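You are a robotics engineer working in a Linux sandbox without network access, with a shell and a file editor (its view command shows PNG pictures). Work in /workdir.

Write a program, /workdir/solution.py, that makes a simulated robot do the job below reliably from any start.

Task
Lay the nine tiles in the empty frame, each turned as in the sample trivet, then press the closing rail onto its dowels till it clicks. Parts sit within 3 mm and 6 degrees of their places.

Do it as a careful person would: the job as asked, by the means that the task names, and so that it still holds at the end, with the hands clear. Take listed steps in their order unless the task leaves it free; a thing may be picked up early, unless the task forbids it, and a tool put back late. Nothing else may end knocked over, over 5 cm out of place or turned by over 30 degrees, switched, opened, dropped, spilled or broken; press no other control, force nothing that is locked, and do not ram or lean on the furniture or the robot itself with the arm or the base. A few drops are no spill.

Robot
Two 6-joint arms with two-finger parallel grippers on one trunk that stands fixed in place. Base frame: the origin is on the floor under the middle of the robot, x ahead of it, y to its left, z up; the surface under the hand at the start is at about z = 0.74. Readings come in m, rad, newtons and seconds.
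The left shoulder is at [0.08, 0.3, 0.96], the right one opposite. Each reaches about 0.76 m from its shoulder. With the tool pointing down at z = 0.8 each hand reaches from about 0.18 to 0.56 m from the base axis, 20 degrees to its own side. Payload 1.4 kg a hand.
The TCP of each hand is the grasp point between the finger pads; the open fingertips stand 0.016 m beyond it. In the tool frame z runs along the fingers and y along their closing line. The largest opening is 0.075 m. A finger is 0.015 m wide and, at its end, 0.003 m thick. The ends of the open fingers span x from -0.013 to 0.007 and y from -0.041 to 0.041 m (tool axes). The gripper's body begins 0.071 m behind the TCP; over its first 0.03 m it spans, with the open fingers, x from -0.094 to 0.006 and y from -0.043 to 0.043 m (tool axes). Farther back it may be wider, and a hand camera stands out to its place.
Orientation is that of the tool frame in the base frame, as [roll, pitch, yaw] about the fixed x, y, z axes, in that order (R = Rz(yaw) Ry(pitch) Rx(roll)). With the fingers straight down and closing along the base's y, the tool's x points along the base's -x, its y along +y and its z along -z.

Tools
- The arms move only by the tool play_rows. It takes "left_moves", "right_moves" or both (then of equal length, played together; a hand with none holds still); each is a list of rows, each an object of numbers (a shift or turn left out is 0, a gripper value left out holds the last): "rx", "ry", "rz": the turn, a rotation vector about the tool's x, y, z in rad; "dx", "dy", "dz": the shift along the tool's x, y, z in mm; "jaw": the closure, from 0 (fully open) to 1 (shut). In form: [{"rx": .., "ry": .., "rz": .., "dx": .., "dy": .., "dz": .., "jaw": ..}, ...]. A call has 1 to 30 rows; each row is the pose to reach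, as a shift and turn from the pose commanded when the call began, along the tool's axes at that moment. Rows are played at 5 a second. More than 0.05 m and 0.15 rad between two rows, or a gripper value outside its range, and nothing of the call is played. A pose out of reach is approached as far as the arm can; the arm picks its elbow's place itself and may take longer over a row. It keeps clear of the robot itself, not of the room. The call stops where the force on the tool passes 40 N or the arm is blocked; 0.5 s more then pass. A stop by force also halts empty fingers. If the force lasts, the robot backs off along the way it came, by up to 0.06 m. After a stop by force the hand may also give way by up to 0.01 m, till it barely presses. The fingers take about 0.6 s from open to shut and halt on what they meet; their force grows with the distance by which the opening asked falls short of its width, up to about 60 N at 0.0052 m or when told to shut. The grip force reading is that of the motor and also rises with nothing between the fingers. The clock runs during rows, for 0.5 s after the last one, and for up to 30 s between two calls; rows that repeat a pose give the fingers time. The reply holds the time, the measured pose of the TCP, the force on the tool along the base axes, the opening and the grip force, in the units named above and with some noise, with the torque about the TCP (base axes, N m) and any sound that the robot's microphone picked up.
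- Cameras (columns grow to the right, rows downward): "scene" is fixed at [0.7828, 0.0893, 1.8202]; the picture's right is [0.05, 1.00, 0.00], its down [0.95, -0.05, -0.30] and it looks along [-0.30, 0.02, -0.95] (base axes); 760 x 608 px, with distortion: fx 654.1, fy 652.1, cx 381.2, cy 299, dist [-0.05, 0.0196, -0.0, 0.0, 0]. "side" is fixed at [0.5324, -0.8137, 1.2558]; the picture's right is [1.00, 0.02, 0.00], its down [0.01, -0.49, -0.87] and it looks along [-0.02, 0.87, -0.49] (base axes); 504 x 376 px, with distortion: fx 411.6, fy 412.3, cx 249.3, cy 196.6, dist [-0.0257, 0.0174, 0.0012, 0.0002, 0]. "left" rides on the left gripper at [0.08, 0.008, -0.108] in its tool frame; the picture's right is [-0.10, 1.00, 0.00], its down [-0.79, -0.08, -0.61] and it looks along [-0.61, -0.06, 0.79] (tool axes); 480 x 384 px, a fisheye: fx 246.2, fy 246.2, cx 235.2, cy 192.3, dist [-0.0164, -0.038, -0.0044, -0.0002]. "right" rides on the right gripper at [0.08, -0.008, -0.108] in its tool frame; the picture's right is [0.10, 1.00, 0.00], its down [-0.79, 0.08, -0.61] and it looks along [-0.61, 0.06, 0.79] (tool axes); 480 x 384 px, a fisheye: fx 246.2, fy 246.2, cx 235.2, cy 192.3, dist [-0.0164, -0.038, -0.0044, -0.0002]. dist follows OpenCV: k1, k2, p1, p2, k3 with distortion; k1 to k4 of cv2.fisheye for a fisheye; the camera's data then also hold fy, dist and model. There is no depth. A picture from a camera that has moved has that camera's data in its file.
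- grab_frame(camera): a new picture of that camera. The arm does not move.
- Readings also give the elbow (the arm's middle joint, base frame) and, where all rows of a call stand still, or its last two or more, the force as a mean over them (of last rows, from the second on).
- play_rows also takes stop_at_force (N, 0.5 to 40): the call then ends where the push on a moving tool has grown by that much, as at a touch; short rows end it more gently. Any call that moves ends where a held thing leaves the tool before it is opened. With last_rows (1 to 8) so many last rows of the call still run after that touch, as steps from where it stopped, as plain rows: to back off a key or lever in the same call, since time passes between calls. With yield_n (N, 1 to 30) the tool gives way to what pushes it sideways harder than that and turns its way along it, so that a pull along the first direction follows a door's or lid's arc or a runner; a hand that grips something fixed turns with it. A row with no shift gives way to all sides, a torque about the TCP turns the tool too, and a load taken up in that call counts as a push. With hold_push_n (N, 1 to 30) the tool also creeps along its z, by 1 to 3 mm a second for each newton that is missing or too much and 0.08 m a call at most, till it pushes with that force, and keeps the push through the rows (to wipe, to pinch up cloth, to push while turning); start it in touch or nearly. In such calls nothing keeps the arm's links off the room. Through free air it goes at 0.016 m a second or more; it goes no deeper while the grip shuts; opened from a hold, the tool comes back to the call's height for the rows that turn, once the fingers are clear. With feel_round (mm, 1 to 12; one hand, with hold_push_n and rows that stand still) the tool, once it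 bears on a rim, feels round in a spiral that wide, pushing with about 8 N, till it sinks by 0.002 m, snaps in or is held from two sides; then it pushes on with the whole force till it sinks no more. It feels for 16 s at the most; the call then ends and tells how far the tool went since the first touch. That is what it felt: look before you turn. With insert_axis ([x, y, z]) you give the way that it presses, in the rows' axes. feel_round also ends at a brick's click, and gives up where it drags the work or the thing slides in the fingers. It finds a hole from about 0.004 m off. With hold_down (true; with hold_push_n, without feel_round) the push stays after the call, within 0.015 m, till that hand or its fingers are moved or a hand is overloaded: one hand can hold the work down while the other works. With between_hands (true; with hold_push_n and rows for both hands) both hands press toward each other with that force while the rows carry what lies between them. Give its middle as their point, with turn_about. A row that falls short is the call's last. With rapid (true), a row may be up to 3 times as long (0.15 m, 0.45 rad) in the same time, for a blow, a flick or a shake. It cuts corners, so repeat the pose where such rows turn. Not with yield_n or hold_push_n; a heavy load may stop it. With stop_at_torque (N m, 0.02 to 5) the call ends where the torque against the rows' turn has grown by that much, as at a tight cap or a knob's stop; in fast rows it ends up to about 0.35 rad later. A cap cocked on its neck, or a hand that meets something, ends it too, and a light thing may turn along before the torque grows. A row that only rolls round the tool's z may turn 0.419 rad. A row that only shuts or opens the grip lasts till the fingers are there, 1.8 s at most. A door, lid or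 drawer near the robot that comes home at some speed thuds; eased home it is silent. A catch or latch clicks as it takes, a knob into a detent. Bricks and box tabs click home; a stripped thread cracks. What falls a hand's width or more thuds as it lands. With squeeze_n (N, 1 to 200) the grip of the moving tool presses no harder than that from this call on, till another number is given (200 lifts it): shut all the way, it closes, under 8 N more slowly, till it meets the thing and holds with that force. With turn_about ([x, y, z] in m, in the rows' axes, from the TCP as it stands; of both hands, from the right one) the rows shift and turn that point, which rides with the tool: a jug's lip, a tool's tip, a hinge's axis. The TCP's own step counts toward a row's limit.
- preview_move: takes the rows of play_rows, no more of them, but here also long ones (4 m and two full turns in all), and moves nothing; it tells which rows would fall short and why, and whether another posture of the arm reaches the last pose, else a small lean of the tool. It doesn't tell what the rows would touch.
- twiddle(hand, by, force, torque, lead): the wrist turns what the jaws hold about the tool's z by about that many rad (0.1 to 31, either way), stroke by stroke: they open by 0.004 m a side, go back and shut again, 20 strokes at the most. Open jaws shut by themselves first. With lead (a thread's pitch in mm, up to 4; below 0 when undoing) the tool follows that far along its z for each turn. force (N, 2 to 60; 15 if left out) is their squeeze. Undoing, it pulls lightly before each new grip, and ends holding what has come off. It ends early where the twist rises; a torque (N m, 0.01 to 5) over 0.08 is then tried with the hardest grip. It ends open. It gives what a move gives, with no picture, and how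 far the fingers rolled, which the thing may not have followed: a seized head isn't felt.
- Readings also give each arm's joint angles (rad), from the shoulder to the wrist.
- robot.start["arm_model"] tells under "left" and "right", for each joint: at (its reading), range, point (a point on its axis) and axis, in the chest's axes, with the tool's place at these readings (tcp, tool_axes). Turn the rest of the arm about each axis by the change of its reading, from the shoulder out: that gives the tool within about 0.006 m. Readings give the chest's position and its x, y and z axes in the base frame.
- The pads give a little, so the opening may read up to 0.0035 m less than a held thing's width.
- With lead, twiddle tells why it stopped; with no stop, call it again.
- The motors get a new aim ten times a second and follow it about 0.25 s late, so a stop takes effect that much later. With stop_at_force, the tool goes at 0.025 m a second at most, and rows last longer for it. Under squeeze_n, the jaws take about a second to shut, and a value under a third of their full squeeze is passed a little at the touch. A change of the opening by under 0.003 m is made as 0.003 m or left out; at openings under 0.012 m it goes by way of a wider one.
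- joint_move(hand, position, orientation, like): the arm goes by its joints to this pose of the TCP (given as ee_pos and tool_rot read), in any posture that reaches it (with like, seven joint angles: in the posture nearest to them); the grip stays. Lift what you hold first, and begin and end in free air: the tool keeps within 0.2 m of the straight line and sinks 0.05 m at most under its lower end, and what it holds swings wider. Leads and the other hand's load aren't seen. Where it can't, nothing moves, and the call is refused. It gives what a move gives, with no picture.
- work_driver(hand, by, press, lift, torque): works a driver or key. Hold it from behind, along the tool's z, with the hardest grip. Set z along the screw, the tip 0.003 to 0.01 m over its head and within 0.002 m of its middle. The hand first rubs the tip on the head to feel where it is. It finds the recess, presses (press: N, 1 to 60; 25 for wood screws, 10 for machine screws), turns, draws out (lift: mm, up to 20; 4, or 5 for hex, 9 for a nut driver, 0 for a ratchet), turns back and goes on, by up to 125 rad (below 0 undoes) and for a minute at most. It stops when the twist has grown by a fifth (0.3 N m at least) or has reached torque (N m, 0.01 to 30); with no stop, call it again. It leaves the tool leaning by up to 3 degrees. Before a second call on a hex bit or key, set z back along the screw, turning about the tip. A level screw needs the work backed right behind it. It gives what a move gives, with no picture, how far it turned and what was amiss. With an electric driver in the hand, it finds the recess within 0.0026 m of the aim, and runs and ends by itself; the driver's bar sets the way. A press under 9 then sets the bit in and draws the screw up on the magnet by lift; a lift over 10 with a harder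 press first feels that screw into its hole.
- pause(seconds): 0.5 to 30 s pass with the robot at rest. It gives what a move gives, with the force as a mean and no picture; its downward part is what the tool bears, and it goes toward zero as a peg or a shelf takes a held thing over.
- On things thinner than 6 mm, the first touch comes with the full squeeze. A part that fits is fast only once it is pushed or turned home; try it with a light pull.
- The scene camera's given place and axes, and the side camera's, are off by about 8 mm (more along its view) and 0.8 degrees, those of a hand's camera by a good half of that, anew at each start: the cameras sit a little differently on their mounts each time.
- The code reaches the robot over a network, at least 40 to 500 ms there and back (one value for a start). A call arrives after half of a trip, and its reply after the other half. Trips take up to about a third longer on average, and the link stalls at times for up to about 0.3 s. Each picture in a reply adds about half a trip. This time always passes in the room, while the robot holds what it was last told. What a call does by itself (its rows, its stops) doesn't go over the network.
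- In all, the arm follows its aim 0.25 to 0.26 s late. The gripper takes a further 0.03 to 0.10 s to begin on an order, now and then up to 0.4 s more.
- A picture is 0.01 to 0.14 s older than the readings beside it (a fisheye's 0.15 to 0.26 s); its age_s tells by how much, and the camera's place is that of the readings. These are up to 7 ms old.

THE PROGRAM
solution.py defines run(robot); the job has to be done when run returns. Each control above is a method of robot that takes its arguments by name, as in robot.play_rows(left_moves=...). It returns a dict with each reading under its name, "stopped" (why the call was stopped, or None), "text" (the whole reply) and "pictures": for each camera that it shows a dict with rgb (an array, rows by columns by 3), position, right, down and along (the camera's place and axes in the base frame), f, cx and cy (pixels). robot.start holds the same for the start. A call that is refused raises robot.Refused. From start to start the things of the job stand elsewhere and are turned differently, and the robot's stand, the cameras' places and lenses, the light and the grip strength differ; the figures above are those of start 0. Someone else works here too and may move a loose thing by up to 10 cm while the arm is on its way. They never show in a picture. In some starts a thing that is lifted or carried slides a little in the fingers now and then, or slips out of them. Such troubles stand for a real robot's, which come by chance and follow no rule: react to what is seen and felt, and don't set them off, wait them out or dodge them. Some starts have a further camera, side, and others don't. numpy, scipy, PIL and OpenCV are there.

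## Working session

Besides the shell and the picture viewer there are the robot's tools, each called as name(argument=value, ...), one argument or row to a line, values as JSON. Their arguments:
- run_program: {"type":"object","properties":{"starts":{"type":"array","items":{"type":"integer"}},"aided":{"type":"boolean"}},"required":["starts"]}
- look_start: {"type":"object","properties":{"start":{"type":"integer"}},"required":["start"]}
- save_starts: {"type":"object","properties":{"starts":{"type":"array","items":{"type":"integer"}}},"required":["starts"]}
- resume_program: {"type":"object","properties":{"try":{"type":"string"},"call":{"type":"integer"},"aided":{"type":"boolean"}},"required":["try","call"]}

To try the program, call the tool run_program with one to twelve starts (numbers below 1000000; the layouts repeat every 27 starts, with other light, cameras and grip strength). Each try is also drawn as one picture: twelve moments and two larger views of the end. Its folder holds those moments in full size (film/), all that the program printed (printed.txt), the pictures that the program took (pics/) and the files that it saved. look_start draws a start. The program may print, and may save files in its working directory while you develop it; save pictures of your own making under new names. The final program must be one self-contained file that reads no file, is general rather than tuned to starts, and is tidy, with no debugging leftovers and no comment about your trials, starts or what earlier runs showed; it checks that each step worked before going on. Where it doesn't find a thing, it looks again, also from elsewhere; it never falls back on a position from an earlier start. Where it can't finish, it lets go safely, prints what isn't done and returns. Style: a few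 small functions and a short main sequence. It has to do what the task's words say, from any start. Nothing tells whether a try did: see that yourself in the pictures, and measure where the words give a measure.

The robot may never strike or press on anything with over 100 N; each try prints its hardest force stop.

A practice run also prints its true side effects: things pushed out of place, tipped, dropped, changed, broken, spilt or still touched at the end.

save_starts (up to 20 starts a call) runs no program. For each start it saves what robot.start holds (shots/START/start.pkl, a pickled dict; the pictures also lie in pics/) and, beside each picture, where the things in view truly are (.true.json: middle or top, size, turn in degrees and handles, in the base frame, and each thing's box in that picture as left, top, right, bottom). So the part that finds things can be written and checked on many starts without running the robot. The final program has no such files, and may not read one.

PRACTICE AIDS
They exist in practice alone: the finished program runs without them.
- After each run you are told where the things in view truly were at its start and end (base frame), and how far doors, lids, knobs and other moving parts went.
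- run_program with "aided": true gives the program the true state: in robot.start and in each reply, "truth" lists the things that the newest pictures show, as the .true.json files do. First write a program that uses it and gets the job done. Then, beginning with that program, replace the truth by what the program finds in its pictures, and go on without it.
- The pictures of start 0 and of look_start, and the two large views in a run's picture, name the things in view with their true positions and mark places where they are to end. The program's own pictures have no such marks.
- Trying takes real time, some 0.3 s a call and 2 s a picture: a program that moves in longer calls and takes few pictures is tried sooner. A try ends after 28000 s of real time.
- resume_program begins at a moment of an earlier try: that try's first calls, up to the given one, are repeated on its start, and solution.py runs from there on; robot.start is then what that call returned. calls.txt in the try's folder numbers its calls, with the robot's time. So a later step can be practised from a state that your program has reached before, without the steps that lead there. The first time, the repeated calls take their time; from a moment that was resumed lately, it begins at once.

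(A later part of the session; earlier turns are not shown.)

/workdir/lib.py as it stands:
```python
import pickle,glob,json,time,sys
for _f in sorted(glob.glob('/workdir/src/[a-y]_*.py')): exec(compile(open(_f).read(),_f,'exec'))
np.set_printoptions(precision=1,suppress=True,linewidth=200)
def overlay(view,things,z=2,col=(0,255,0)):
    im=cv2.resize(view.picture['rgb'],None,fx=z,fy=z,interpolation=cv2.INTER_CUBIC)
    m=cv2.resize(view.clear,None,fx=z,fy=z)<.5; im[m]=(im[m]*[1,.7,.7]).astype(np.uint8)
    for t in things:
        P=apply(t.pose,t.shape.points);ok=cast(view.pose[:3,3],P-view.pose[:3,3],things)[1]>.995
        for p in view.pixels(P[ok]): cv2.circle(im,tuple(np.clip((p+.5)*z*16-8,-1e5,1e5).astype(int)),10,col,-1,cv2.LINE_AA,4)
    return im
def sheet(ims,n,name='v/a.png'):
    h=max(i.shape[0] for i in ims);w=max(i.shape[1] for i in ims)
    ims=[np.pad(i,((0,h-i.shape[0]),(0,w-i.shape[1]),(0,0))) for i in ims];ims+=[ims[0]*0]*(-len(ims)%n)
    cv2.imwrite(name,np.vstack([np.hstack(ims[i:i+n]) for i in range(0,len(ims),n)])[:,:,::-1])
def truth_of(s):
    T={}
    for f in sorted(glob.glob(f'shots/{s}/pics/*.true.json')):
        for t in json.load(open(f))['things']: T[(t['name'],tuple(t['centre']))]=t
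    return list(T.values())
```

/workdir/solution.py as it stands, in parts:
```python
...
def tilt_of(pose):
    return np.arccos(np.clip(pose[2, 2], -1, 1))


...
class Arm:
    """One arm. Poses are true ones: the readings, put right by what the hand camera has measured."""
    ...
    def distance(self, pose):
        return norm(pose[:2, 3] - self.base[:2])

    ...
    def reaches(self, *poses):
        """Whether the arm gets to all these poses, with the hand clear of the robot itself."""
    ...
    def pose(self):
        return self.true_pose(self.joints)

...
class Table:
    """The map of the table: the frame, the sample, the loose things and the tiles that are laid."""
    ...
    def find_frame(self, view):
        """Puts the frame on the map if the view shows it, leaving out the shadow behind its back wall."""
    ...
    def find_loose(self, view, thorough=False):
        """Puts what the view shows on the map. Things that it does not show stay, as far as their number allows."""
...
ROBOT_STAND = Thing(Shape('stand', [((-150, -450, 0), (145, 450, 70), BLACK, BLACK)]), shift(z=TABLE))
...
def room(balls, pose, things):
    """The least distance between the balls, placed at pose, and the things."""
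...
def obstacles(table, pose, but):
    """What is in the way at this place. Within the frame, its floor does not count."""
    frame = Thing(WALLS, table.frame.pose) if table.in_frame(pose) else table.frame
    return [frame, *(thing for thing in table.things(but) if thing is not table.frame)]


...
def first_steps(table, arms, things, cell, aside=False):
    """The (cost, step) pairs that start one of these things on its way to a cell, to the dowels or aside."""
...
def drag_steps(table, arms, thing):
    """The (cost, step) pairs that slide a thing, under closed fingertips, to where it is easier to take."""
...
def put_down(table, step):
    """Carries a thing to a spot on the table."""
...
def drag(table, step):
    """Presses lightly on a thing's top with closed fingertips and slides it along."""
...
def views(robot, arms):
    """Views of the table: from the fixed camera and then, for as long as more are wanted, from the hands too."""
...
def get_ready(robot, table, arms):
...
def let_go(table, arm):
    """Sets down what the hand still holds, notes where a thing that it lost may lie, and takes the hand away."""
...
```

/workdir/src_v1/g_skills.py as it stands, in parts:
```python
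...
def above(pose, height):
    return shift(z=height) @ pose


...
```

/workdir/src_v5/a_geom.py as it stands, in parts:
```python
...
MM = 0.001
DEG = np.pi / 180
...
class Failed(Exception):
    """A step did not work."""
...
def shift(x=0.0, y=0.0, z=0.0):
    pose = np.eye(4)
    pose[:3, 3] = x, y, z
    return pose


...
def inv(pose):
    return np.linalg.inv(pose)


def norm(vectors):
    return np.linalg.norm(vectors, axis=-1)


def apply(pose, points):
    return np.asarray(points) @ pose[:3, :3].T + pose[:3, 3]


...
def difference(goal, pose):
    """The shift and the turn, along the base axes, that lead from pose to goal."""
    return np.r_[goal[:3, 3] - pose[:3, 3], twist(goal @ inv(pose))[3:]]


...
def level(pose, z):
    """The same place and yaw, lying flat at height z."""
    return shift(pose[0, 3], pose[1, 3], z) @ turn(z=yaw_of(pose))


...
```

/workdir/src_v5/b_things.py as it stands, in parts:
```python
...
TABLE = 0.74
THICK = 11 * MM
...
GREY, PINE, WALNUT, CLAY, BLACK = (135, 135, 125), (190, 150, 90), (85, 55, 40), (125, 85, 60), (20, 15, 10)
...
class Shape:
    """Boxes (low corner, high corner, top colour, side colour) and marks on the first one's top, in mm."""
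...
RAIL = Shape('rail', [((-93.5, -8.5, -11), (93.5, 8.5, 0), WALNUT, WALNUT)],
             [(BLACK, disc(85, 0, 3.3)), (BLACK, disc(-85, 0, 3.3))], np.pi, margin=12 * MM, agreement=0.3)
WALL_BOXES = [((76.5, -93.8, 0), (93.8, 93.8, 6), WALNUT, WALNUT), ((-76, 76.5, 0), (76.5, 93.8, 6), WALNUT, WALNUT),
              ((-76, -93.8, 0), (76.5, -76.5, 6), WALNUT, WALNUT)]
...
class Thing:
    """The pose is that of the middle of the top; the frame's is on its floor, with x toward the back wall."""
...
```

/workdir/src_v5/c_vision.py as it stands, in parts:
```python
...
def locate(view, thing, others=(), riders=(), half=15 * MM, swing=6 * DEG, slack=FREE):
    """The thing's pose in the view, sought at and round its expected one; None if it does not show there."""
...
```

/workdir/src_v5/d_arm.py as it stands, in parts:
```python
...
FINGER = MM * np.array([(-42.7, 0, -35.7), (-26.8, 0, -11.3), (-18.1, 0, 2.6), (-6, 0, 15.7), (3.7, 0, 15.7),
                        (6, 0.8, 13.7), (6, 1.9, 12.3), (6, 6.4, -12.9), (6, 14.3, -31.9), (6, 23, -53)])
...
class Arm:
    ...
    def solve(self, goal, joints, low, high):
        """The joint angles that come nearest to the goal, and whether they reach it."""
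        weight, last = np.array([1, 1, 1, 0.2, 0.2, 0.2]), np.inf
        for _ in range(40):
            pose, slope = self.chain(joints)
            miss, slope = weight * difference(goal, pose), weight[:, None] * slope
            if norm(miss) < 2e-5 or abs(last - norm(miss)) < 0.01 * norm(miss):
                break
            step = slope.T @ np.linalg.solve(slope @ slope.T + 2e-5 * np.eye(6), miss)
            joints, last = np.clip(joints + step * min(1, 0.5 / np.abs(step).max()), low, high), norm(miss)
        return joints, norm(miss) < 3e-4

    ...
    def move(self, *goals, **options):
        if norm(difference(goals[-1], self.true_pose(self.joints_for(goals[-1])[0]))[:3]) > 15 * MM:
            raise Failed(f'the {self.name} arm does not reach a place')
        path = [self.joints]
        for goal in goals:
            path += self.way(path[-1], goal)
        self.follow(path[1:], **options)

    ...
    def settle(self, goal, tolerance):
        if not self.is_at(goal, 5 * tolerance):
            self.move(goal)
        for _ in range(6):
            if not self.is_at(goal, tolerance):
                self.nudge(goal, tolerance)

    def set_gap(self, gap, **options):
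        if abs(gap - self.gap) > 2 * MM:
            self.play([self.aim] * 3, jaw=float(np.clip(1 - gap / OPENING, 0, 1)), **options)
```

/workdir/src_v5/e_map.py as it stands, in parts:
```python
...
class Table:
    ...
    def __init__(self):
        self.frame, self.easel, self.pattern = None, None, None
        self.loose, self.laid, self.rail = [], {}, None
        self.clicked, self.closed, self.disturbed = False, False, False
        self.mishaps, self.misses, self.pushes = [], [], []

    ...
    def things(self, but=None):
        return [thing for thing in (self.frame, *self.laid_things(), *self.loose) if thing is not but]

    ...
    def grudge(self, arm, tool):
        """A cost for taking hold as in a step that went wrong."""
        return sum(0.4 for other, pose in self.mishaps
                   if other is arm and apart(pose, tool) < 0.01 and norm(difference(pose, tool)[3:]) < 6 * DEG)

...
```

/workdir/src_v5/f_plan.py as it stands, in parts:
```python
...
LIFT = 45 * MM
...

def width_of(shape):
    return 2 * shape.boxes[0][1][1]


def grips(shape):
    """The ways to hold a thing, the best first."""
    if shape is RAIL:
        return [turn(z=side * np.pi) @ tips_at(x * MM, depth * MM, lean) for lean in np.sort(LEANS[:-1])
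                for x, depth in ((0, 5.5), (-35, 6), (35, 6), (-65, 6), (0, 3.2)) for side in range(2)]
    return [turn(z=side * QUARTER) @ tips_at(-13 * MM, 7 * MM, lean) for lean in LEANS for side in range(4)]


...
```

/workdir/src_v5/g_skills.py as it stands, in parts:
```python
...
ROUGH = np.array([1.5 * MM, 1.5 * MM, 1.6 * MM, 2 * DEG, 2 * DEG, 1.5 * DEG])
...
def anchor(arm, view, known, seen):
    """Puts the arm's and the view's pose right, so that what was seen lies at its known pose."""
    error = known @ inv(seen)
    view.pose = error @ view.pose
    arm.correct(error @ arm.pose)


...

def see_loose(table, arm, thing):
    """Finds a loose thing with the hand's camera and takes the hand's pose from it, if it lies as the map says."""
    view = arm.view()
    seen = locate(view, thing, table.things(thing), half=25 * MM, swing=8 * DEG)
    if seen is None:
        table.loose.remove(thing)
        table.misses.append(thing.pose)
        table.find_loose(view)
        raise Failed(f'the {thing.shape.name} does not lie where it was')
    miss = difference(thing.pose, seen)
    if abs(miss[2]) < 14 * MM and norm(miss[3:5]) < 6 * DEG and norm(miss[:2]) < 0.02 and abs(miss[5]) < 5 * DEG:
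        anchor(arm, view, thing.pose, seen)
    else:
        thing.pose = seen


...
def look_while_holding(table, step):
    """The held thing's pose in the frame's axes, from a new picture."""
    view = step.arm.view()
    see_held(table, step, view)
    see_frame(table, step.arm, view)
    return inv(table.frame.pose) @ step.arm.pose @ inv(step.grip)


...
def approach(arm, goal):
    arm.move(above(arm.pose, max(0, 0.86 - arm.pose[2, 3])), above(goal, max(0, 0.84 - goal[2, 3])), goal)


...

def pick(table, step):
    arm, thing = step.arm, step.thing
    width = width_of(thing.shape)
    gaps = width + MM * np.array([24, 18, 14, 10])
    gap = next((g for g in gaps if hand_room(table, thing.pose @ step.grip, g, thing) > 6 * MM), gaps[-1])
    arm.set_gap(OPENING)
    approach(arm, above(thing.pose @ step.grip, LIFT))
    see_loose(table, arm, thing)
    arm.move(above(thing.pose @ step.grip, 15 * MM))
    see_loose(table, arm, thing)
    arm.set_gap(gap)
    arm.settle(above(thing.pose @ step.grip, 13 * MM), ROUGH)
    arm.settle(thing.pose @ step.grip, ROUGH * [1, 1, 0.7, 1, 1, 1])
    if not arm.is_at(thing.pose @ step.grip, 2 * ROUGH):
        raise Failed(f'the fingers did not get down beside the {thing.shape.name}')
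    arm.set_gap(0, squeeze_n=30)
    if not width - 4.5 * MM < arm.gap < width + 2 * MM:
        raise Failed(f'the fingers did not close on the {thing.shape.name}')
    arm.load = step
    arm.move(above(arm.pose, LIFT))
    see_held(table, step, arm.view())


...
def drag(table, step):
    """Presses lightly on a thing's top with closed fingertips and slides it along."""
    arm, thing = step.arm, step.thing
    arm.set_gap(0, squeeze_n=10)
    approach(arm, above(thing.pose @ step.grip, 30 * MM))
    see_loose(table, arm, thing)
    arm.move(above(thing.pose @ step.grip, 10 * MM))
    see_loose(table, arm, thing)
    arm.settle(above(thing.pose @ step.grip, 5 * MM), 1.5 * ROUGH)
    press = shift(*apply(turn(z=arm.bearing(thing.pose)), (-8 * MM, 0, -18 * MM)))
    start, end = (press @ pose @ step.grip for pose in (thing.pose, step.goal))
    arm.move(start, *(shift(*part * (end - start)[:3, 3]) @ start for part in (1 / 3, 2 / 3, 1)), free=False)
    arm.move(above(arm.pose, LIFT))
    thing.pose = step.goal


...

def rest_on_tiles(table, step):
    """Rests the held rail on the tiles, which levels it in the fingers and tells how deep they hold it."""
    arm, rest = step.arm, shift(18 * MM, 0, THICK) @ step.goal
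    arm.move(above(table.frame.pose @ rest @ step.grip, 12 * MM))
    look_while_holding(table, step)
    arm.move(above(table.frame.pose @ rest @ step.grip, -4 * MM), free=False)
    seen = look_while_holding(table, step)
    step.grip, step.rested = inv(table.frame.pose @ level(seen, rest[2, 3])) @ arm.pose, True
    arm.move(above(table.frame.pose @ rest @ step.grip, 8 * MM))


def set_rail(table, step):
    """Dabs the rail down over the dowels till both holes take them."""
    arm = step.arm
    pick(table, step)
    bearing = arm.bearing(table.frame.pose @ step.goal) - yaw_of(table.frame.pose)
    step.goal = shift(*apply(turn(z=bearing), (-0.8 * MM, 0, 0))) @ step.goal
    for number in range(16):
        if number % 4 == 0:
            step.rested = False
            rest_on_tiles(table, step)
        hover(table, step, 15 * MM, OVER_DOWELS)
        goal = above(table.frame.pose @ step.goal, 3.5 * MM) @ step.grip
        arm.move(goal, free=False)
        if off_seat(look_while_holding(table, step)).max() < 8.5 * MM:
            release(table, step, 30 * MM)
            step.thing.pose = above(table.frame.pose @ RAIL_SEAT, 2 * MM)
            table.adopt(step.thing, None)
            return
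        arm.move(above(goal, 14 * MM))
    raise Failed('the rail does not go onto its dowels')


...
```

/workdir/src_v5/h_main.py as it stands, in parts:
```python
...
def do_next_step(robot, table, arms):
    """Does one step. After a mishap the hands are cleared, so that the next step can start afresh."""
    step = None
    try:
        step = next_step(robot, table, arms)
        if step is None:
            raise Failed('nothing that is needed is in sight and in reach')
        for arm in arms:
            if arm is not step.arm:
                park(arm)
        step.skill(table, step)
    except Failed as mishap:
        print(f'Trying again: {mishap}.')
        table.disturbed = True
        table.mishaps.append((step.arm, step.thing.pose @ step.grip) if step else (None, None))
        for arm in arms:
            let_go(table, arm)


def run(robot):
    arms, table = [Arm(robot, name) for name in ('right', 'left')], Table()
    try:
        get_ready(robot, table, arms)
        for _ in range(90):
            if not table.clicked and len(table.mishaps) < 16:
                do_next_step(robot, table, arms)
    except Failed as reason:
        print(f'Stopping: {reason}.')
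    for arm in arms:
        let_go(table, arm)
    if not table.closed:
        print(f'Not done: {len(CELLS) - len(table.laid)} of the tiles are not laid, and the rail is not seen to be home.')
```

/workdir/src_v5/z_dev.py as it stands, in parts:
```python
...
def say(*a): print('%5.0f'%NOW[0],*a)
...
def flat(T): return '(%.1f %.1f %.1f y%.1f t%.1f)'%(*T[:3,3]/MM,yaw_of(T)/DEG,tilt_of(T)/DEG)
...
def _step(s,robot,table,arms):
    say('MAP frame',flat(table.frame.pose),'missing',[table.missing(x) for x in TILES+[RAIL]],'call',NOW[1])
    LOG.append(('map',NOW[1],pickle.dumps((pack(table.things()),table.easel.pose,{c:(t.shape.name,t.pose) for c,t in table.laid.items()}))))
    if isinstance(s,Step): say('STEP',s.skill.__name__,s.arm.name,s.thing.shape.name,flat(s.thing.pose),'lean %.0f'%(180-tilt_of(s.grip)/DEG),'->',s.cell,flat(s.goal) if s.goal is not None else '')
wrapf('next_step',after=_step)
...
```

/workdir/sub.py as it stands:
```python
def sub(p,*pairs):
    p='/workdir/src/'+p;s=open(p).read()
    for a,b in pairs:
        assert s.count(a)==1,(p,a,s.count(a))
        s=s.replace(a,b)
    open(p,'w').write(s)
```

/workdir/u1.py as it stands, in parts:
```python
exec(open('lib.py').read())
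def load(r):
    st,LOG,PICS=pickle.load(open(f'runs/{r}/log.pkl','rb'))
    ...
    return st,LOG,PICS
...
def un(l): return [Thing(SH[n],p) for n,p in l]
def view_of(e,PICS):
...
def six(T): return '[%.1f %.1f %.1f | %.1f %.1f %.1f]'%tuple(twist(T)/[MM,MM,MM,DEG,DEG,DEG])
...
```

```bash
cd /workdir; cat > t35.py <<'E'
exec(open('u1.py').read())
rows=[]
for f in sorted(glob.glob('runs/0[12][0789]_start*/log.pkl')):
    if f[5:8] not in('017','018','019','020'): continue
    st,LOG,PICS=pickle.load(open(f,'rb'))
    for e in LOG:
        if e[0]=='locate' and abs(e[7]-.025)<1e-6 and e[10] is not None:
            th=un(e[4])[0];low=(apply(e[10],th.shape.points)[:,2].min()-TABLE)/MM
            rows.append((low,f[5:-8],e[1],th.shape.name,round(e[11],2),six(inv(th.pose)@e[10])))
rows=[r for r in rows if not(r[1]=='020_start75' and r[3]=='rail')]
rows.sort();print(len(rows))
for r in rows[:12]+rows[-8:]: print('%.1f'%r[0],*r[1:])
E
timeout 500 python3 t35.py
```

```text
627
-8.6 020_start72 116 blue tile 0.98 [2.8 2.4 -8.1 | -0.3 -1.0 -0.2]
-8.4 020_start61 106 blue tile 0.92 [-3.2 -4.7 -8.1 | -0.5 -0.3 -0.2]
-8.4 017_start41 101 blue tile 0.99 [6.9 6.2 -7.6 | -1.3 -0.5 -0.6]
-7.8 020_start56 104 blue tile 0.97 [-2.4 1.0 -7.1 | -1.1 -0.4 -0.0]
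-7.4 020_start72 126 blue tile 0.95 [1.3 1.7 -7.0 | 0.5 -0.6 -0.6]
-7.4 017_start39 22 blue tile 0.96 [-3.0 0.7 -7.1 | -0.6 -0.2 0.3]
-7.2 020_start72 71 yellow tile 0.99 [3.8 -3.4 -7.1 | 0.0 0.3 0.4]
-7.2 017_start39 107 blue tile 0.92 [-0.5 -0.5 -7.0 | -0.5 0.1 -0.1]
-7.0 017_start43 107 blue tile 0.91 [-1.4 -0.2 -6.6 | -0.3 0.6 -0.5]
-7.0 020_start56 52 yellow tile 0.93 [-1.6 1.9 -6.3 | 1.2 0.4 0.0]
-6.9 020_start55 101 blue tile 0.87 [1.7 -3.2 -6.6 | 0.2 -0.5 -0.0]
-6.8 020_start55 112 blue tile 0.89 [2.8 0.5 -6.4 | -0.5 -0.5 -0.6]
2.9 017_start41 11 blue tile 0.96 [-2.0 -0.7 3.6 | 0.9 0.8 0.3]
2.9 020_start68 10 blue tile 0.93 [-12.6 19.0 3.4 | 0.8 -0.3 0.5]
3.0 020_start68 141 yellow tile 0.95 [4.0 -2.7 3.2 | 0.1 -0.2 0.6]
3.5 017_start38 119 yellow tile 0.92 [2.4 -4.4 4.3 | -1.3 -0.6 -0.1]
3.6 020_start68 11 blue tile 0.91 [-0.4 -0.3 0.6 | 0.2 0.2 -0.1]
3.7 020_start59 122 blue tile 0.92 [1.0 -6.0 4.2 | -0.3 0.8 -0.5]
14.4 017_start37 173 rail 0.12 [0.4 1.7 1.2 | 0.5 0.4 -0.9]
16.2 017_start37 172 rail 0.18 [-1.8 0.3 4.6 | 1.2 -0.6 -2.6]
```

```bash
cd /workdir; cat sub.py; cat > p1.py <<'E'
from sub import sub
sub('d_arm.py',("""            step = slope.T @ np.linalg.solve(slope @ slope.T + 2e-5 * np.eye(6), miss)
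""","""            for _ in range(2):
                step = slope.T @ np.linalg.solve(slope @ slope.T + 2e-5 * np.eye(6), miss)
                slope = slope * np.where(step < 0, joints > low, joints < high)
"""))
sub('b_things.py',("WALL_BOXES = [","""RAIL_ON_EDGE = Shape('rail', [((-93.5, -5.5, -17), (93.5, 5.5, 0), WALNUT, WALNUT)], (), np.pi, 12 * MM, 0.8)
WALL_BOXES = ["""))
sub('e_map.py',("self.mishaps, self.misses, self.pushes = [], [], []","self.mishaps, self.tried, self.misses, self.pushes = 0, [], [], []"),
 ('"""A cost for taking hold as in a step that went wrong."""','"""A cost for taking hold as in an earlier step that may not have worked."""'),
 ("for other, pose in self.mishaps","for other, pose in self.tried"))
sub('h_main.py',("""        table.disturbed = True
        table.mishaps.append((step.arm, step.thing.pose @ step.grip) if step else (None, None))
""","""        table.disturbed, table.mishaps = True, table.mishaps + 1
        if step:
            table.tried.append((step.arm, step.thing.pose @ step.grip))
"""),("len(table.mishaps) < 16","table.mishaps < 16"))
sub('f_plan.py',("((0, 5.5), (-35, 6), (35, 6), (-65, 6), (0, 3.2))","((0, 6), (-35, 7), (35, 7), (-65, 7), (0, 3.2))"))
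sub('g_skills.py',
('''def see_loose(table, arm, thing):
    """Finds a loose thing with the hand's camera and takes the hand's pose from it, if it lies as the map says."""
    view = arm.view()
    seen = locate(view, thing, table.things(thing), half=25 * MM, swing=8 * DEG)
    if seen is None:
''','''def is_near(known, seen):
    """Whether the arm's errors alone can make a thing at the known pose show at the seen one."""
    miss = np.abs(difference(known, seen))
    return norm(miss[:2]) < 20 * MM and miss[2] < 14 * MM and norm(miss[3:5]) < 6 * DEG and miss[5] < 5 * DEG


def see_loose(table, arm, thing):
    """Finds a loose thing with the hand's camera and takes the hand's pose from it, if it lies as the map says."""
    view = arm.view()
    seen = locate(view, thing, table.things(thing), half=25 * MM, swing=8 * DEG)
    if seen is None or apply(seen, thing.shape.points)[:, 2].min() < TABLE - 20 * MM:
'''),
('''    miss = difference(thing.pose, seen)
    if abs(miss[2]) < 14 * MM and norm(miss[3:5]) < 6 * DEG and norm(miss[:2]) < 0.02 and abs(miss[5]) < 5 * DEG:
''','''    if is_near(thing.pose, seen):
'''),
('''def pick(table, step):
''','''def topple_if_on_edge(table, step):
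    """Tips the rail back onto its face, with a stroke across its top, if it stands on a narrow side."""
    arm, view = step.arm, step.arm.view()
    standing = Thing(RAIL_ON_EDGE, above(step.thing.pose, 6 * MM))
    seen = locate(view, standing, table.things(step.thing), half=25 * MM, swing=8 * DEG)
    if seen is not None and is_near(standing.pose, seen):
        anchor(arm, view, standing.pose, seen)
        touch = above(step.grip, grip_depth(step.grip))
        arm.set_gap(0, squeeze_n=10)
        arm.settle(above(standing.pose @ touch, 6 * MM), ROUGH)
        arm.move(*(standing.pose @ shift(0, y, -4 * MM) @ touch for y in (0, 17 * MM)), free=False)
        raise Failed('the rail stood on its edge')


def grasp(arm, shape):
    arm.set_gap(0, squeeze_n=30)
    if not -4.5 * MM < arm.gap - width_of(shape) < 2 * MM:
        raise Failed(f'the fingers did not close on the {shape.name}')


def pick(table, step):
'''),
('''    width = width_of(thing.shape)
    gaps = width + MM''','''    gaps = width_of(thing.shape) + MM'''),
('''    approach(arm, above(thing.pose @ step.grip, LIFT))
    see_loose''','''    approach(arm, above(thing.pose @ step.grip, LIFT))
    if thing.shape is RAIL:
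        topple_if_on_edge(table, step)
    see_loose'''),
('''    arm.set_gap(0, squeeze_n=30)
    if not width - 4.5 * MM < arm.gap < width + 2 * MM:
        raise Failed(f'the fingers did not close on the {thing.shape.name}')
    arm.load = step
''','''    grasp(arm, thing.shape)
    arm.load = step
'''),
('''    """Presses lightly on a thing's top with closed fingertips and slides it along."""
    arm, thing = step.arm, step.thing
''','''    """Slides a thing along under closed fingertips. The rail is pressed at its trailing edge, or it would roll."""
    arm, thing = step.arm, step.thing
    table.tried.append((arm, thing.pose @ step.grip))
    if thing.shape is RAIL:
        way = (inv(thing.pose) @ step.goal)[:2, 3]
        step.grip = shift(y=-12 * MM * way[1] / norm(way)) @ step.grip
'''),
('''    """Rests the held rail on the tiles, which levels it in the fingers and tells how deep they hold it."""
    arm, rest = step.arm, shift(18 * MM, 0, THICK) @ step.goal
    arm.move(above(table.frame.pose @ rest @ step.grip, 12 * MM))
    look_while_holding(table, step)
    arm.move(above(table.frame.pose @ rest @ step.grip, -4 * MM), free=False)
    seen = look_while_holding(table, step)
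    step.grip, step.rested = inv(table.frame.pose @ level(seen, rest[2, 3])) @ arm.pose, True
    arm.move(above(table.frame.pose @ rest @ step.grip, 8 * MM))
''','''    """Rests the held rail on the tiles, which levels it in the fingers and tells how deep they hold it.

    Fingers that hold it deep would meet the tiles before the dowels enter, so they take it anew, higher up.
    """
    arm, rest = step.arm, shift(18 * MM, 0, THICK) @ step.goal
    for regrips_left in (2, 1, 0):
        step.rested = False
        arm.move(above(table.frame.pose @ rest @ step.grip, 12 * MM))
        look_while_holding(table, step)
        arm.move(above(table.frame.pose @ rest @ step.grip, -4 * MM), free=False)
        lying = level(look_while_holding(table, step), rest[2, 3])
        step.grip, step.rested = inv(table.frame.pose @ lying) @ arm.pose, True
        if grip_depth(step.grip) < 4.3 * MM or not regrips_left:
            break
        step.grip = above(step.grip, grip_depth(step.grip) - 2.5 * MM)
        arm.set_gap(27 * MM)
        arm.settle(table.frame.pose @ lying @ step.grip, ROUGH * [1, 1, 0.6, 1, 1, 1])
        grasp(arm, RAIL)
    arm.move(above(table.frame.pose @ rest @ step.grip, 8 * MM))
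'''),
('''            step.rested = False
            rest_on_tiles(table, step)''','''            rest_on_tiles(table, step)'''))
sub('f_plan.py',('''def width_of(shape):''','''def grip_depth(grip):
    """How far the fingertips reach below the top of the thing."""
    return -apply(grip, FINGER)[:, 2].min()


def width_of(shape):'''))
E
python3 p1.py; timeout 100 python3 t29.py | sed -n 21,36p; python3 - <<'E'
import pickle
for r in (75,59,71,73): print(r,list(pickle.load(open(f'/workdir/runs/020_start{r}/states.pkl','rb')))[-14:])
E
```

```text
def sub(p,*pairs):
    p='/workdir/src/'+p;s=open(p).read()
    for a,b in pairs:
        assert s.count(a)==1,(p,a,s.count(a))
        s=s.replace(a,b)
    open(p,'w').write(s)
goal (230.0 -440.0 970.0 y0.0 t180.0) (array([-0.6, -0.1,  2. ,  1.2,  1.6, -0.6]), np.True_)
[-12. 129.  60.  86. 117. -97.] (650.5 -342.0 772.4 y47.3 t150.2)
[-12. 127.  60.  88. 117. -97.] (650.1 -341.9 780.7 y46.8 t150.1)
[-12. 123.  59.  91. 117. -97.] (649.2 -341.7 802.3 y45.7 t149.9)
[-12. 120.  56.  98. 117. -97.] (648.0 -341.5 829.0 y44.3 t149.6)
[-12. 119.  49. 105. 117. -97.] (647.0 -341.3 850.7 y43.1 t149.4)
[-12. 119.  45. 108. 117. -96.] (646.6 -341.3 858.9 y42.7 t149.3)
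[-12. 116.  50. 105. 117. -96.] (644.7 -341.7 859.4 y42.5 t149.5)
[-12. 110.  62. 100. 118. -95.] (638.9 -343.1 861.0 y41.7 t149.9)
[-12. 103.  75.  95. 119. -94.] (629.4 -345.4 863.5 y40.5 t150.5)
[-13.  95.  89.  89. 121. -91.] (616.3 -348.5 867.0 y38.8 t151.5)
[-13.  86. 102.  85. 124. -89.] (599.9 -352.3 871.4 y36.7 t152.6)
[-14.  78. 115.  81. 127. -86.] (580.5 -356.9 876.6 y34.3 t154.1)
[-14.  69. 127.  79. 130. -82.] (558.4 -362.2 882.4 y31.4 t155.7)
[-16.  60. 138.  77. 133. -78.] (534.1 -367.9 888.9 y28.3 t157.5)
[-17.  52. 148.  77. 137. -74.] (508.1 -374.1 895.9 y25.0 t159.4)
75 [513, 543, 571, 601, 631, 661, 691, 721, 734, 746, 758, 771, 800, 816]
59 [305, 346, 360, 377, 400, 420, 445, 459, 469, 485, 513, 524, 700, 731]
71 [328, 354, 380, 389, 400, 413, 425, 445, 483, 496, 522, 547, 776, 806]
73 [388, 420, 433, 444, 455, 476, 506, 517, 529, 567, 584, 745, 753, 774]
```

```bash
cd /workdir; cat > x3.py <<'E'
def true_rail(tag):
    for t in TRUTH[0] or []:
        if 'rail' in t['name']: say('TRUE',tag,t['centre'],t['yaw'],t['size'])
def fresh(robot,table,arms,tag):
    view=next(views(robot,arms));table.find_frame(view);table.find_loose(view);true_rail(tag)
    return [t for t in table.loose if t.shape is RAIL][0]
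def crosswise(table,arms,rail):
    s=min(drag_steps(table,arms,rail),key=lambda o:o[0])[1]
    outline=np.pad(RAIL.points[RAIL.points[:,2]<0]*[1,1,.3],((0,0),(0,1)));best=[]
    for y in (-.05,.05):
        e=rail.pose@shift(y=y)
        best.append((min(.03,room(outline,e,[table.easel,ROBOT_STAND,*obstacles(table,rail.pose,rail)]))+s.arm.reaches(e@s.grip)-.01*s.arm.distance(e),y))
    s.goal=rail.pose@shift(y=max(best)[1]);s.grip=shift(-s.grip[0,3]*.8)@s.grip if s.arm.reaches(rail.pose@shift(-s.grip[0,3]*.8)@s.grip) else s.grip
    return s,np.sign(max(best)[1])
def _run(robot):
    arms,table=[Arm(robot,name) for name in ('right','left')],Table()
    get_ready(robot,table,arms)
    def attempt(f):
        try: f()
        except Failed as e:
            say('FAILED',e)
            for a in arms: let_go(table,a)
    rail=fresh(robot,table,arms,'start')
    s=min(drag_steps(table,arms,rail),key=lambda o:o[0])[1];say('DRAG',s.arm.name,flat(rail.pose),flat(s.goal),'lean %.0f'%(180-tilt_of(s.grip)/DEG))
    attempt(lambda:drag(table,s));rail=fresh(robot,table,arms,'after planned drag')
    s,y=crosswise(table,arms,rail);say('DRAG',s.arm.name,flat(rail.pose),flat(s.goal))
    attempt(lambda:drag(table,s));rail=fresh(robot,table,arms,'after cross drag')
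    s,y=crosswise(table,arms,rail);s.grip=shift(y=y*.017)@s.grip;s.goal=rail.pose@shift(y=y*.03)
    attempt(lambda:drag(table,s))
    for i in range(3):
        rail=fresh(robot,table,arms,'before pick')
        s=min(first_steps(table,arms,[rail],None,True),key=lambda o:o[0])[1];say('PICK',s.arm.name,flat(rail.pose),six(s.grip))
        done=[]
        attempt(lambda:(put_down(table,s),done.append(1)))
        if done: break
    fresh(robot,table,arms,'end')
E
./build.sh solution.py src/z_dev.py x3.py; python3 -c "import ast;ast.parse(open('solution.py').read())"
```

```text
(no output)
```

run_program(
  starts=[21,48,75,17,2,5],
  aided=true,
)

```text
start 21: the program ran to its end; ended at 171 s after 70 calls; force stops 0; side effects: none; picture: runs/021_start21/film.png
truly, at the start (base frame, m): green tile middle [0.524, 0.457, 0.745], turned 101.0 degrees; yellow tile middle [0.474, -0.101, 0.745], turned 3.0 degrees; blue tile middle [0.328, 0.265, 0.745], turned -110.0 degrees; yellow tile middle [0.367, -0.159, 0.745], turned 12.0 degrees; blue tile middle [0.529, -0.289, 0.745], turned 130.0 degrees; yellow tile middle [0.495, 0.302, 0.745], turned 134.0 degrees; blue tile middle [0.728, 0.277, 0.745], turned 11.0 degrees; yellow tile middle [0.46, 0.198, 0.745], turned 135.0 degrees; blue tile middle [0.353, 0.46, 0.745], turned -178.0 degrees; closing rail middle [0.68, -0.173, 0.745], turned -41.0 degrees; empty trivet frame middle [0.48, 0.05, 0.75], turned -90.0 degrees
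truly, at the end (base frame, m): green tile middle [0.524, 0.457, 0.745], turned 101.0 degrees; yellow tile middle [0.474, -0.101, 0.745], turned 3.0 degrees; blue tile middle [0.328, 0.265, 0.745], turned -110.0 degrees; yellow tile middle [0.367, -0.159, 0.745], turned 12.0 degrees; blue tile middle [0.529, -0.289, 0.745], turned 130.0 degrees; yellow tile middle [0.495, 0.302, 0.745], turned 134.0 degrees; blue tile middle [0.728, 0.277, 0.745], turned 11.0 degrees; yellow tile middle [0.46, 0.198, 0.745], turned 135.0 degrees; blue tile middle [0.353, 0.46, 0.745], turned -178.0 degrees; closing rail middle [0.26, 0.003, 0.745], turned 90.0 degrees
 77 TRUE after planned drag [0.652, -0.19, 0.745] -19.0 [0.187, 0.017, 0.011]
   77 DRAG right (650.4 -203.3 751.0 y-19.7 t0.0) (633.5 -250.3 751.0 y-19.7 t0.0)
   88     p13 rail ag 0.98 [0.2 -3.6 1.6 | 0.8 -0.4 -0.5]
   90     p14 rail ag 0.98 [0.5 -0.5 0.1 | -0.3 -0.3 -0.5]
  102 TRUE after cross drag [0.64, -0.229, 0.745] -12.0 [0.187, 0.017, 0.011]
  112     p16 rail ag 0.98 [-3.6 3.9 -1.8 | -0.0 0.6 0.6]
  114     p17 rail ag 1.00 [0.3 1.4 0.2 | 0.8 0.1 0.1]
  127 TRUE before pick [0.639, -0.232, 0.745] -12.0 [0.187, 0.017, 0.011]
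  127 PICK right (637.4 -245.4 751.0 y-12.7 t0.0) [-67.8 0.0 9.6 | 0.0 170.0 0.0]
  141     p19 rail ag 0.68 NOT FOUND
  141     p20 rail ag 0.95 [1.4 -5.5 1.2 | -0.8 1.7 0.1]
  143     p21 rail ag 0.94 [0.6 -1.7 -0.2 | 0.4 -0.0 -0.2]
  146    gap asked 41.0 got 40.7 F 0.2
  153     p22 rail ag 0.98 [2.0 0.0 1.9 | 0.4 -1.3 0.1]
  153    grip (-67.1 0.0 -6.4 y-5.6 t171.3) gap 16.2 F 26.7
  171 TRUE end [0.26, 0.003, 0.745] 90.0 [0.187, 0.017, 0.011]

start 48: the program ran to its end; ended at 227 s after 101 calls; force stops 1, the hardest at 40 N; side effects: none; picture: runs/021_start48/film.png
truly, at the start (base frame, m): green tile middle [0.524, 0.457, 0.745], turned 101.0 degrees; yellow tile middle [0.474, -0.1, 0.745], turned 3.0 degrees; blue tile middle [0.328, 0.265, 0.745], turned -110.0 degrees; yellow tile middle [0.368, -0.158, 0.745], turned 12.0 degrees; blue tile middle [0.529, -0.289, 0.745], turned 130.0 degrees; yellow tile middle [0.494, 0.302, 0.745], turned 134.0 degrees; blue tile middle [0.728, 0.277, 0.745], turned 11.0 degrees; yellow tile middle [0.46, 0.198, 0.745], turned 135.0 degrees; blue tile middle [0.353, 0.461, 0.745], turned -178.0 degrees; closing rail middle [0.68, -0.173, 0.745], turned -41.0 degrees; empty trivet frame middle [0.48, 0.05, 0.75], turned -90.0 degrees
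truly, at the end (base frame, m): green tile middle [0.524, 0.457, 0.745], turned 101.0 degrees; yellow tile middle [0.474, -0.1, 0.745], turned 3.0 degrees; blue tile middle [0.328, 0.265, 0.745], turned -110.0 degrees; yellow tile middle [0.368, -0.158, 0.745], turned 12.0 degrees; blue tile middle [0.529, -0.289, 0.745], turned 130.0 degrees; yellow tile middle [0.494, 0.302, 0.745], turned 134.0 degrees; blue tile middle [0.728, 0.277, 0.745], turned 11.0 degrees; yellow tile middle [0.46, 0.198, 0.745], turned 135.0 degrees; blue tile middle [0.353, 0.461, 0.745], turned -178.0 degrees; closing rail middle [0.26, -0.011, 0.745], turned 90.0 degrees
 now the measured one
  134 TRUE before pick [0.646, -0.218, 0.745] -17.0 [0.187, 0.017, 0.011]
  134 PICK right (648.5 -210.7 751.0 y-16.7 t0.0) [-40.5 0.0 9.7 | 0.0 160.0 0.0]
  149     p19 rail ag 0.71 NOT FOUND
  149     p20 rail ag 0.95 [3.6 -4.9 2.8 | -0.7 0.3 0.4]
  151     p21 rail ag 0.92 [1.0 -1.7 -3.8 | 1.0 -0.1 -0.2]
  154    gap asked 41.0 got 42.2 F 0.0
  164 FAILED the fingers did not get down beside the rail
  165    gap asked 50.2 got 50.0 F 0.1
  175 TRUE before pick [0.646, -0.218, 0.745] -17.0 [0.187, 0.017, 0.011]
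  175 PICK right (648.4 -210.7 751.0 y-16.7 t0.0) [-40.5 0.0 9.7 | 0.0 160.0 0.0]
  189     p23 rail ag 0.58 NOT FOUND
  189     p24 rail ag 0.89 [-0.6 2.0 3.0 | -1.5 -0.1 0.3]
  191     p25 rail ag 0.87 [-0.6 0.5 0.1 | 0.2 0.1 -0.1]
  194    gap asked 41.0 got 42.5 F 0.0
  208     p26 rail ag 0.97 [1.8 0.1 0.7 | -0.1 -0.3 -0.1]
  208    grip (-36.8 -0.2 -5.8 y0.7 t160.3) gap 16.0 F 29.0
  227 TRUE end [0.26, -0.011, 0.745] 90.0 [0.187, 0.017, 0.011]

start 75: the program ran to its end; ended at 228 s after 82 calls; force stops 0; side effects: none; picture: runs/021_start75/film.png
truly, at the start (base frame, m): green tile middle [0.524, 0.457, 0.745], turned 101.0 degrees; yellow tile middle [0.474, -0.101, 0.745], turned 3.0 degrees; blue tile middle [0.328, 0.265, 0.745], turned -110.0 degrees; yellow tile middle [0.367, -0.159, 0.745], turned 12.0 degrees; blue tile middle [0.529, -0.289, 0.745], turned 130.0 degrees; yellow tile middle [0.495, 0.302, 0.745], turned 134.0 degrees; blue tile middle [0.728, 0.277, 0.745], turned 11.0 degrees; yellow tile middle [0.46, 0.198, 0.745], turned 135.0 degrees; blue tile middle [0.353, 0.46, 0.745], turned -178.0 degrees; closing rail middle [0.68, -0.173, 0.745], turned -41.0 degrees; empty trivet frame middle [0.48, 0.05, 0.75], turned -90.0 degrees
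truly, at the end (base frame, m): green tile middle [0.524, 0.457, 0.745], turned 101.0 degrees; yellow tile middle [0.474, -0.101, 0.745], turned 3.0 degrees; blue tile middle [0.328, 0.265, 0.745], turned -110.0 degrees; yellow tile middle [0.367, -0.159, 0.745], turned 12.0 degrees; blue tile middle [0.529, -0.289, 0.745], turned 130.0 degrees; yellow tile middle [0.495, 0.302, 0.745], turned 134.0 degrees; blue tile middle [0.728, 0.277, 0.745], turned 11.0 degrees; yellow tile middle [0.46, 0.198, 0.745], turned 135.0 degrees; blue tile middle [0.353, 0.46, 0.745], turned -178.0 degrees; closing rail middle [0.269, -0.008, 0.745], turned 89.0 degrees
-4.2 11.9 | -0.0 0.6 0.3]
  118 TRUE after cross drag [0.632, -0.227, 0.748] -8.0 [0.187, 0.017, 0.011]
  129     p16 rail ag 0.60 [29.6 15.5 -35.4 | 3.4 0.7 2.6]
  129 FAILED the rail does not lie where it was
  142 TRUE before pick [0.632, -0.227, 0.748] -8.0 [0.187, 0.017, 0.011]
  142 PICK right (648.5 -225.1 751.0 y-9.1 t0.0) [-67.8 0.0 9.6 | 0.0 170.0 0.0]
  157     p18 rail ag 0.87 [5.6 -2.8 -10.0 | -0.2 -0.0 2.3]
  169 FAILED the rail stood on its edge
  180 TRUE before pick [0.633, -0.219, 0.745] -5.0 [0.187, 0.017, 0.011]
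  180 PICK right (648.3 -216.1 751.0 y-4.8 t0.0) [-67.8 0.0 9.6 | 0.0 170.0 0.0]
  195     p20 rail ag 0.57 NOT FOUND
  195     p21 rail ag 0.84 [1.7 0.2 -0.5 | -1.1 -0.1 -1.8]
  198     p22 rail ag 0.83 [-0.7 -0.3 0.7 | 0.6 0.4 0.1]
  202    gap asked 41.0 got 40.9 F 0.1
  208     p23 rail ag 0.91 [1.3 -0.3 -0.0 | 0.4 -0.0 -0.7]
  208    grip (-66.3 -0.5 -6.1 y-3.7 t170.0) gap 16.2 F 26.1
  228 TRUE end [0.269, -0.008, 0.745] 89.0 [0.187, 0.017, 0.011]

start 17: the program ran to its end; ended at 216 s after 82 calls; force stops 1, the hardest at 40 N; side effects: none; picture: runs/021_start17/film.png
truly, at the start (base frame, m): green tile middle [0.402, 0.199, 0.745], turned 126.0 degrees; yellow tile middle [0.432, -0.189, 0.745], turned -21.0 degrees; blue tile middle [0.501, 0.15, 0.745], turned 81.0 degrees; yellow tile middle [0.628, -0.16, 0.745], turned 52.0 degrees; blue tile middle [0.453, -0.349, 0.745], turned 97.0 degrees; yellow tile middle [0.703, 0.245, 0.745], turned -44.0 degrees; blue tile middle [0.308, 0.007, 0.745], turned 97.0 degrees; yellow tile middle [0.587, 0.289, 0.745], turned 142.0 degrees; blue tile middle [0.449, 0.319, 0.745], turned 63.0 degrees; closing rail middle [0.665, -0.303, 0.745], turned -128.0 degrees
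truly, at the end (base frame, m): green tile middle [0.402, 0.199, 0.745], turned 126.0 degrees; yellow tile middle [0.432, -0.189, 0.745], turned -21.0 degrees; blue tile middle [0.501, 0.15, 0.745], turned 81.0 degrees; yellow tile middle [0.628, -0.16, 0.745], turned 52.0 degrees; blue tile middle [0.453, -0.349, 0.745], turned 97.0 degrees; yellow tile middle [0.703, 0.245, 0.745], turned -44.0 degrees; blue tile middle [0.308, 0.007, 0.745], turned 97.0 degrees; yellow tile middle [0.587, 0.289, 0.745], turned 142.0 degrees; blue tile middle [0.449, 0.319, 0.745], turned 63.0 degrees; closing rail middle [0.269, 0.149, 0.745], turned -90.0 degrees
are from after the stop); the commanded pose is now the measured one']
  107 FAILED the right arm stopped: stopped in row 15 (right hand): the force on the tool passed its limit at 40 N (the readings are from after the stop); the commanded pose is now the measured one
  120 TRUE after cross drag [0.57, -0.289, 0.745] -127.0 [0.187, 0.017, 0.011]
  132     p16 rail ag 0.96 [2.7 -2.4 -1.1 | 0.2 -0.3 0.1]
  134     p17 rail ag 0.90 [-2.6 1.0 -0.6 | -0.2 -0.9 -0.4]
  151 TRUE before pick [0.57, -0.289, 0.745] -127.0 [0.187, 0.017, 0.011]
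  151 PICK right (572.4 -287.9 751.0 y52.8 t0.0) [-35.0 0.0 9.0 | 0.0 180.0 0.0]
  165     p19 rail ag 0.71 NOT FOUND
  165     p20 rail ag 0.89 [1.4 -2.4 0.8 | -0.2 2.0 0.4]
  168     p21 rail ag 0.82 [-0.9 0.9 1.6 | -0.1 0.6 0.0]
  173    gap asked 41.0 got 42.1 F 0.1
  193     p22 rail ag 0.67 [0.9 0.3 -0.2 | -0.1 -0.8 0.1]
  193    grip (-36.0 -0.3 -6.3 y-10.7 t179.2) gap 16.1 F 26.9
  215 TRUE end [0.269, 0.149, 0.745] -90.0 [0.187, 0.017, 0.011]

start 2: the program crashed; ended at 51 s after 20 calls; force stops 0; side effects: none; picture: runs/021_start2/film.png
truly, at the start (base frame, m): green tile middle [0.644, 0.102, 0.745], turned -78.0 degrees; yellow tile middle [0.568, -0.455, 0.745], turned -162.0 degrees; blue tile middle [0.423, 0.252, 0.745], turned 108.0 degrees; yellow tile middle [0.509, -0.211, 0.745], turned 170.0 degrees; blue tile middle [0.494, -0.35, 0.745], turned -109.0 degrees; yellow tile middle [0.425, 0.377, 0.745], turned 157.0 degrees; blue tile middle [0.252, 0.069, 0.745], turned -157.0 degrees; yellow tile middle [0.381, 0.135, 0.745], turned -58.0 degrees; blue tile middle [0.515, 0.295, 0.745], turned -61.0 degrees; closing rail middle [0.255, -0.209, 0.745], turned 134.0 degrees; empty trivet frame middle [0.48, -0.05, 0.75], turned -90.0 degrees
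truly, at the end (base frame, m): green tile middle [0.644, 0.102, 0.745], turned -78.0 degrees; yellow tile middle [0.568, -0.455, 0.745], turned -162.0 degrees; blue tile middle [0.423, 0.252, 0.745], turned 108.0 degrees; yellow tile middle [0.509, -0.211, 0.745], turned 170.0 degrees; blue tile middle [0.494, -0.35, 0.745], turned -109.0 degrees; yellow tile middle [0.425, 0.377, 0.745], turned 157.0 degrees; blue tile middle [0.252, 0.069, 0.745], turned -157.0 degrees; yellow tile middle [0.381, 0.135, 0.745], turned -58.0 degrees; blue tile middle [0.515, 0.295, 0.745], turned -61.0 degrees; closing rail middle [0.255, -0.209, 0.745], turned 134.0 degrees
   1.8  -0.5] [ 0.2 -0.2  0.  -1.6  1.5  0.4]
   38 mount [ 2.1  1.  -1.8] 0.76
   38     p6 frame ag 0.89 [1.9 -16.1 10.6 | -3.5 -0.3 0.7]
   43 mount [ 2.2  0.9 -2.1] 0.71
   43     p8 frame ag 0.89 [0.1 3.0 -1.5 | -0.3 0.5 0.1]
   50 bias [ 2.3 -1.3 -0.1] [ 0.1  0.2  0.2  1.8  2.1 -1.5]
   50 TRUE start [0.255, -0.209, 0.745] 134.0 [0.187, 0.017, 0.011]



                                                                                                                                                                                                                                                                                                                                                                                                                                                                                                                                                                                                                                                                                                                                                                                                                                                                                                                                                                                                                                                                                                                                                                                                                                                                                                                                                                                                                      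                                                                                                                                      
Traceback (most recent call last):
  File "solution.py", line 1691, in run
    try: _run(Spy(robot))
         ~~~~^^^^^^^^^^^^
  File "solution.py", line 1716, in _run
    s=min(drag_steps(table,arms,rail),key=lambda o:o[0])[1];say('DRAG',s.arm.name,flat(rail.pose),flat(s.goal),'lean %.0f'%(180-tilt_of(s.grip)/DEG))
      ~~~^^^^^^^^^^^^^^^^^^^^^^^^^^^^^^^^^^^^^^^^^^^^^^^
ValueError: min() iterable argument is empty

start 5: the program crashed; ended at 124 s after 48 calls; force stops 0; side effects: none; picture: runs/021_start5/film.png
truly, at the start (base frame, m): green tile middle [0.427, 0.053, 0.745], turned -33.0 degrees; yellow tile middle [0.681, -0.244, 0.745], turned -164.0 degrees; blue tile middle [0.547, 0.166, 0.745], turned -4.0 degrees; yellow tile middle [0.694, -0.359, 0.745], turned 162.0 degrees; blue tile middle [0.564, -0.387, 0.745], turned 56.0 degrees; yellow tile middle [0.399, 0.305, 0.745], turned -172.0 degrees; blue tile middle [0.577, 0.292, 0.745], turned -7.0 degrees; yellow tile middle [0.319, 0.098, 0.745], turned -147.0 degrees; blue tile middle [0.586, 0.09, 0.745], turned -119.0 degrees; closing rail middle [0.379, -0.378, 0.745], turned 73.0 degrees; empty trivet frame middle [0.53, -0.1, 0.75], turned -90.0 degrees
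truly, at the end (base frame, m): green tile middle [0.427, 0.053, 0.745], turned -33.0 degrees; yellow tile middle [0.681, -0.244, 0.745], turned -164.0 degrees; blue tile middle [0.547, 0.166, 0.745], turned -4.0 degrees; yellow tile middle [0.694, -0.359, 0.745], turned 162.0 degrees; blue tile middle [0.564, -0.387, 0.745], turned 56.0 degrees; yellow tile middle [0.399, 0.305, 0.745], turned -172.0 degrees; blue tile middle [0.577, 0.292, 0.745], turned -7.0 degrees; yellow tile middle [0.319, 0.098, 0.745], turned -147.0 degrees; blue tile middle [0.586, 0.09, 0.745], turned -119.0 degrees; closing rail middle [0.342, -0.365, 0.748], turned 68.0 degrees
1.0 y73.6 t0.0)
   85     p13 rail ag 0.66 [-2.2 -0.1 -0.6 | -0.2 0.2 0.3]
   86     p14 rail ag 0.33 [0.7 -0.3 -0.5 | -0.1 -0.1 0.3]
  102 TRUE after cross drag [0.342, -0.365, 0.748] 68.0 [0.187, 0.017, 0.011]
  112     p16 rail ag 0.21 NOT FOUND
  112 FAILED the rail does not lie where it was
  124 TRUE before pick [0.342, -0.365, 0.748] 68.0 [0.187, 0.017, 0.011]



                                                                                                                                                                                                                                                                                                                                                                                                                                                                                                                                                                                                                                                                                                                                                                                                                                                                                                                                                                                                                                                                                                                                                                                                                                                                                                                                                                                                              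                                                                                                                                              
Traceback (most recent call last):
  File "solution.py", line 1691, in run
    try: _run(Spy(robot))
         ~~~~^^^^^^^^^^^^
  File "solution.py", line 1723, in _run
    rail=fresh(robot,table,arms,'before pick')
  File "solution.py", line 1698, in fresh
    return [t for t in table.loose if t.shape is RAIL][0]
           ~~~~~~~~~~~~~~~~~~~~~~~~~~~~~~~~~~~~~~~~~~~^^^
IndexError: list index out of range
```

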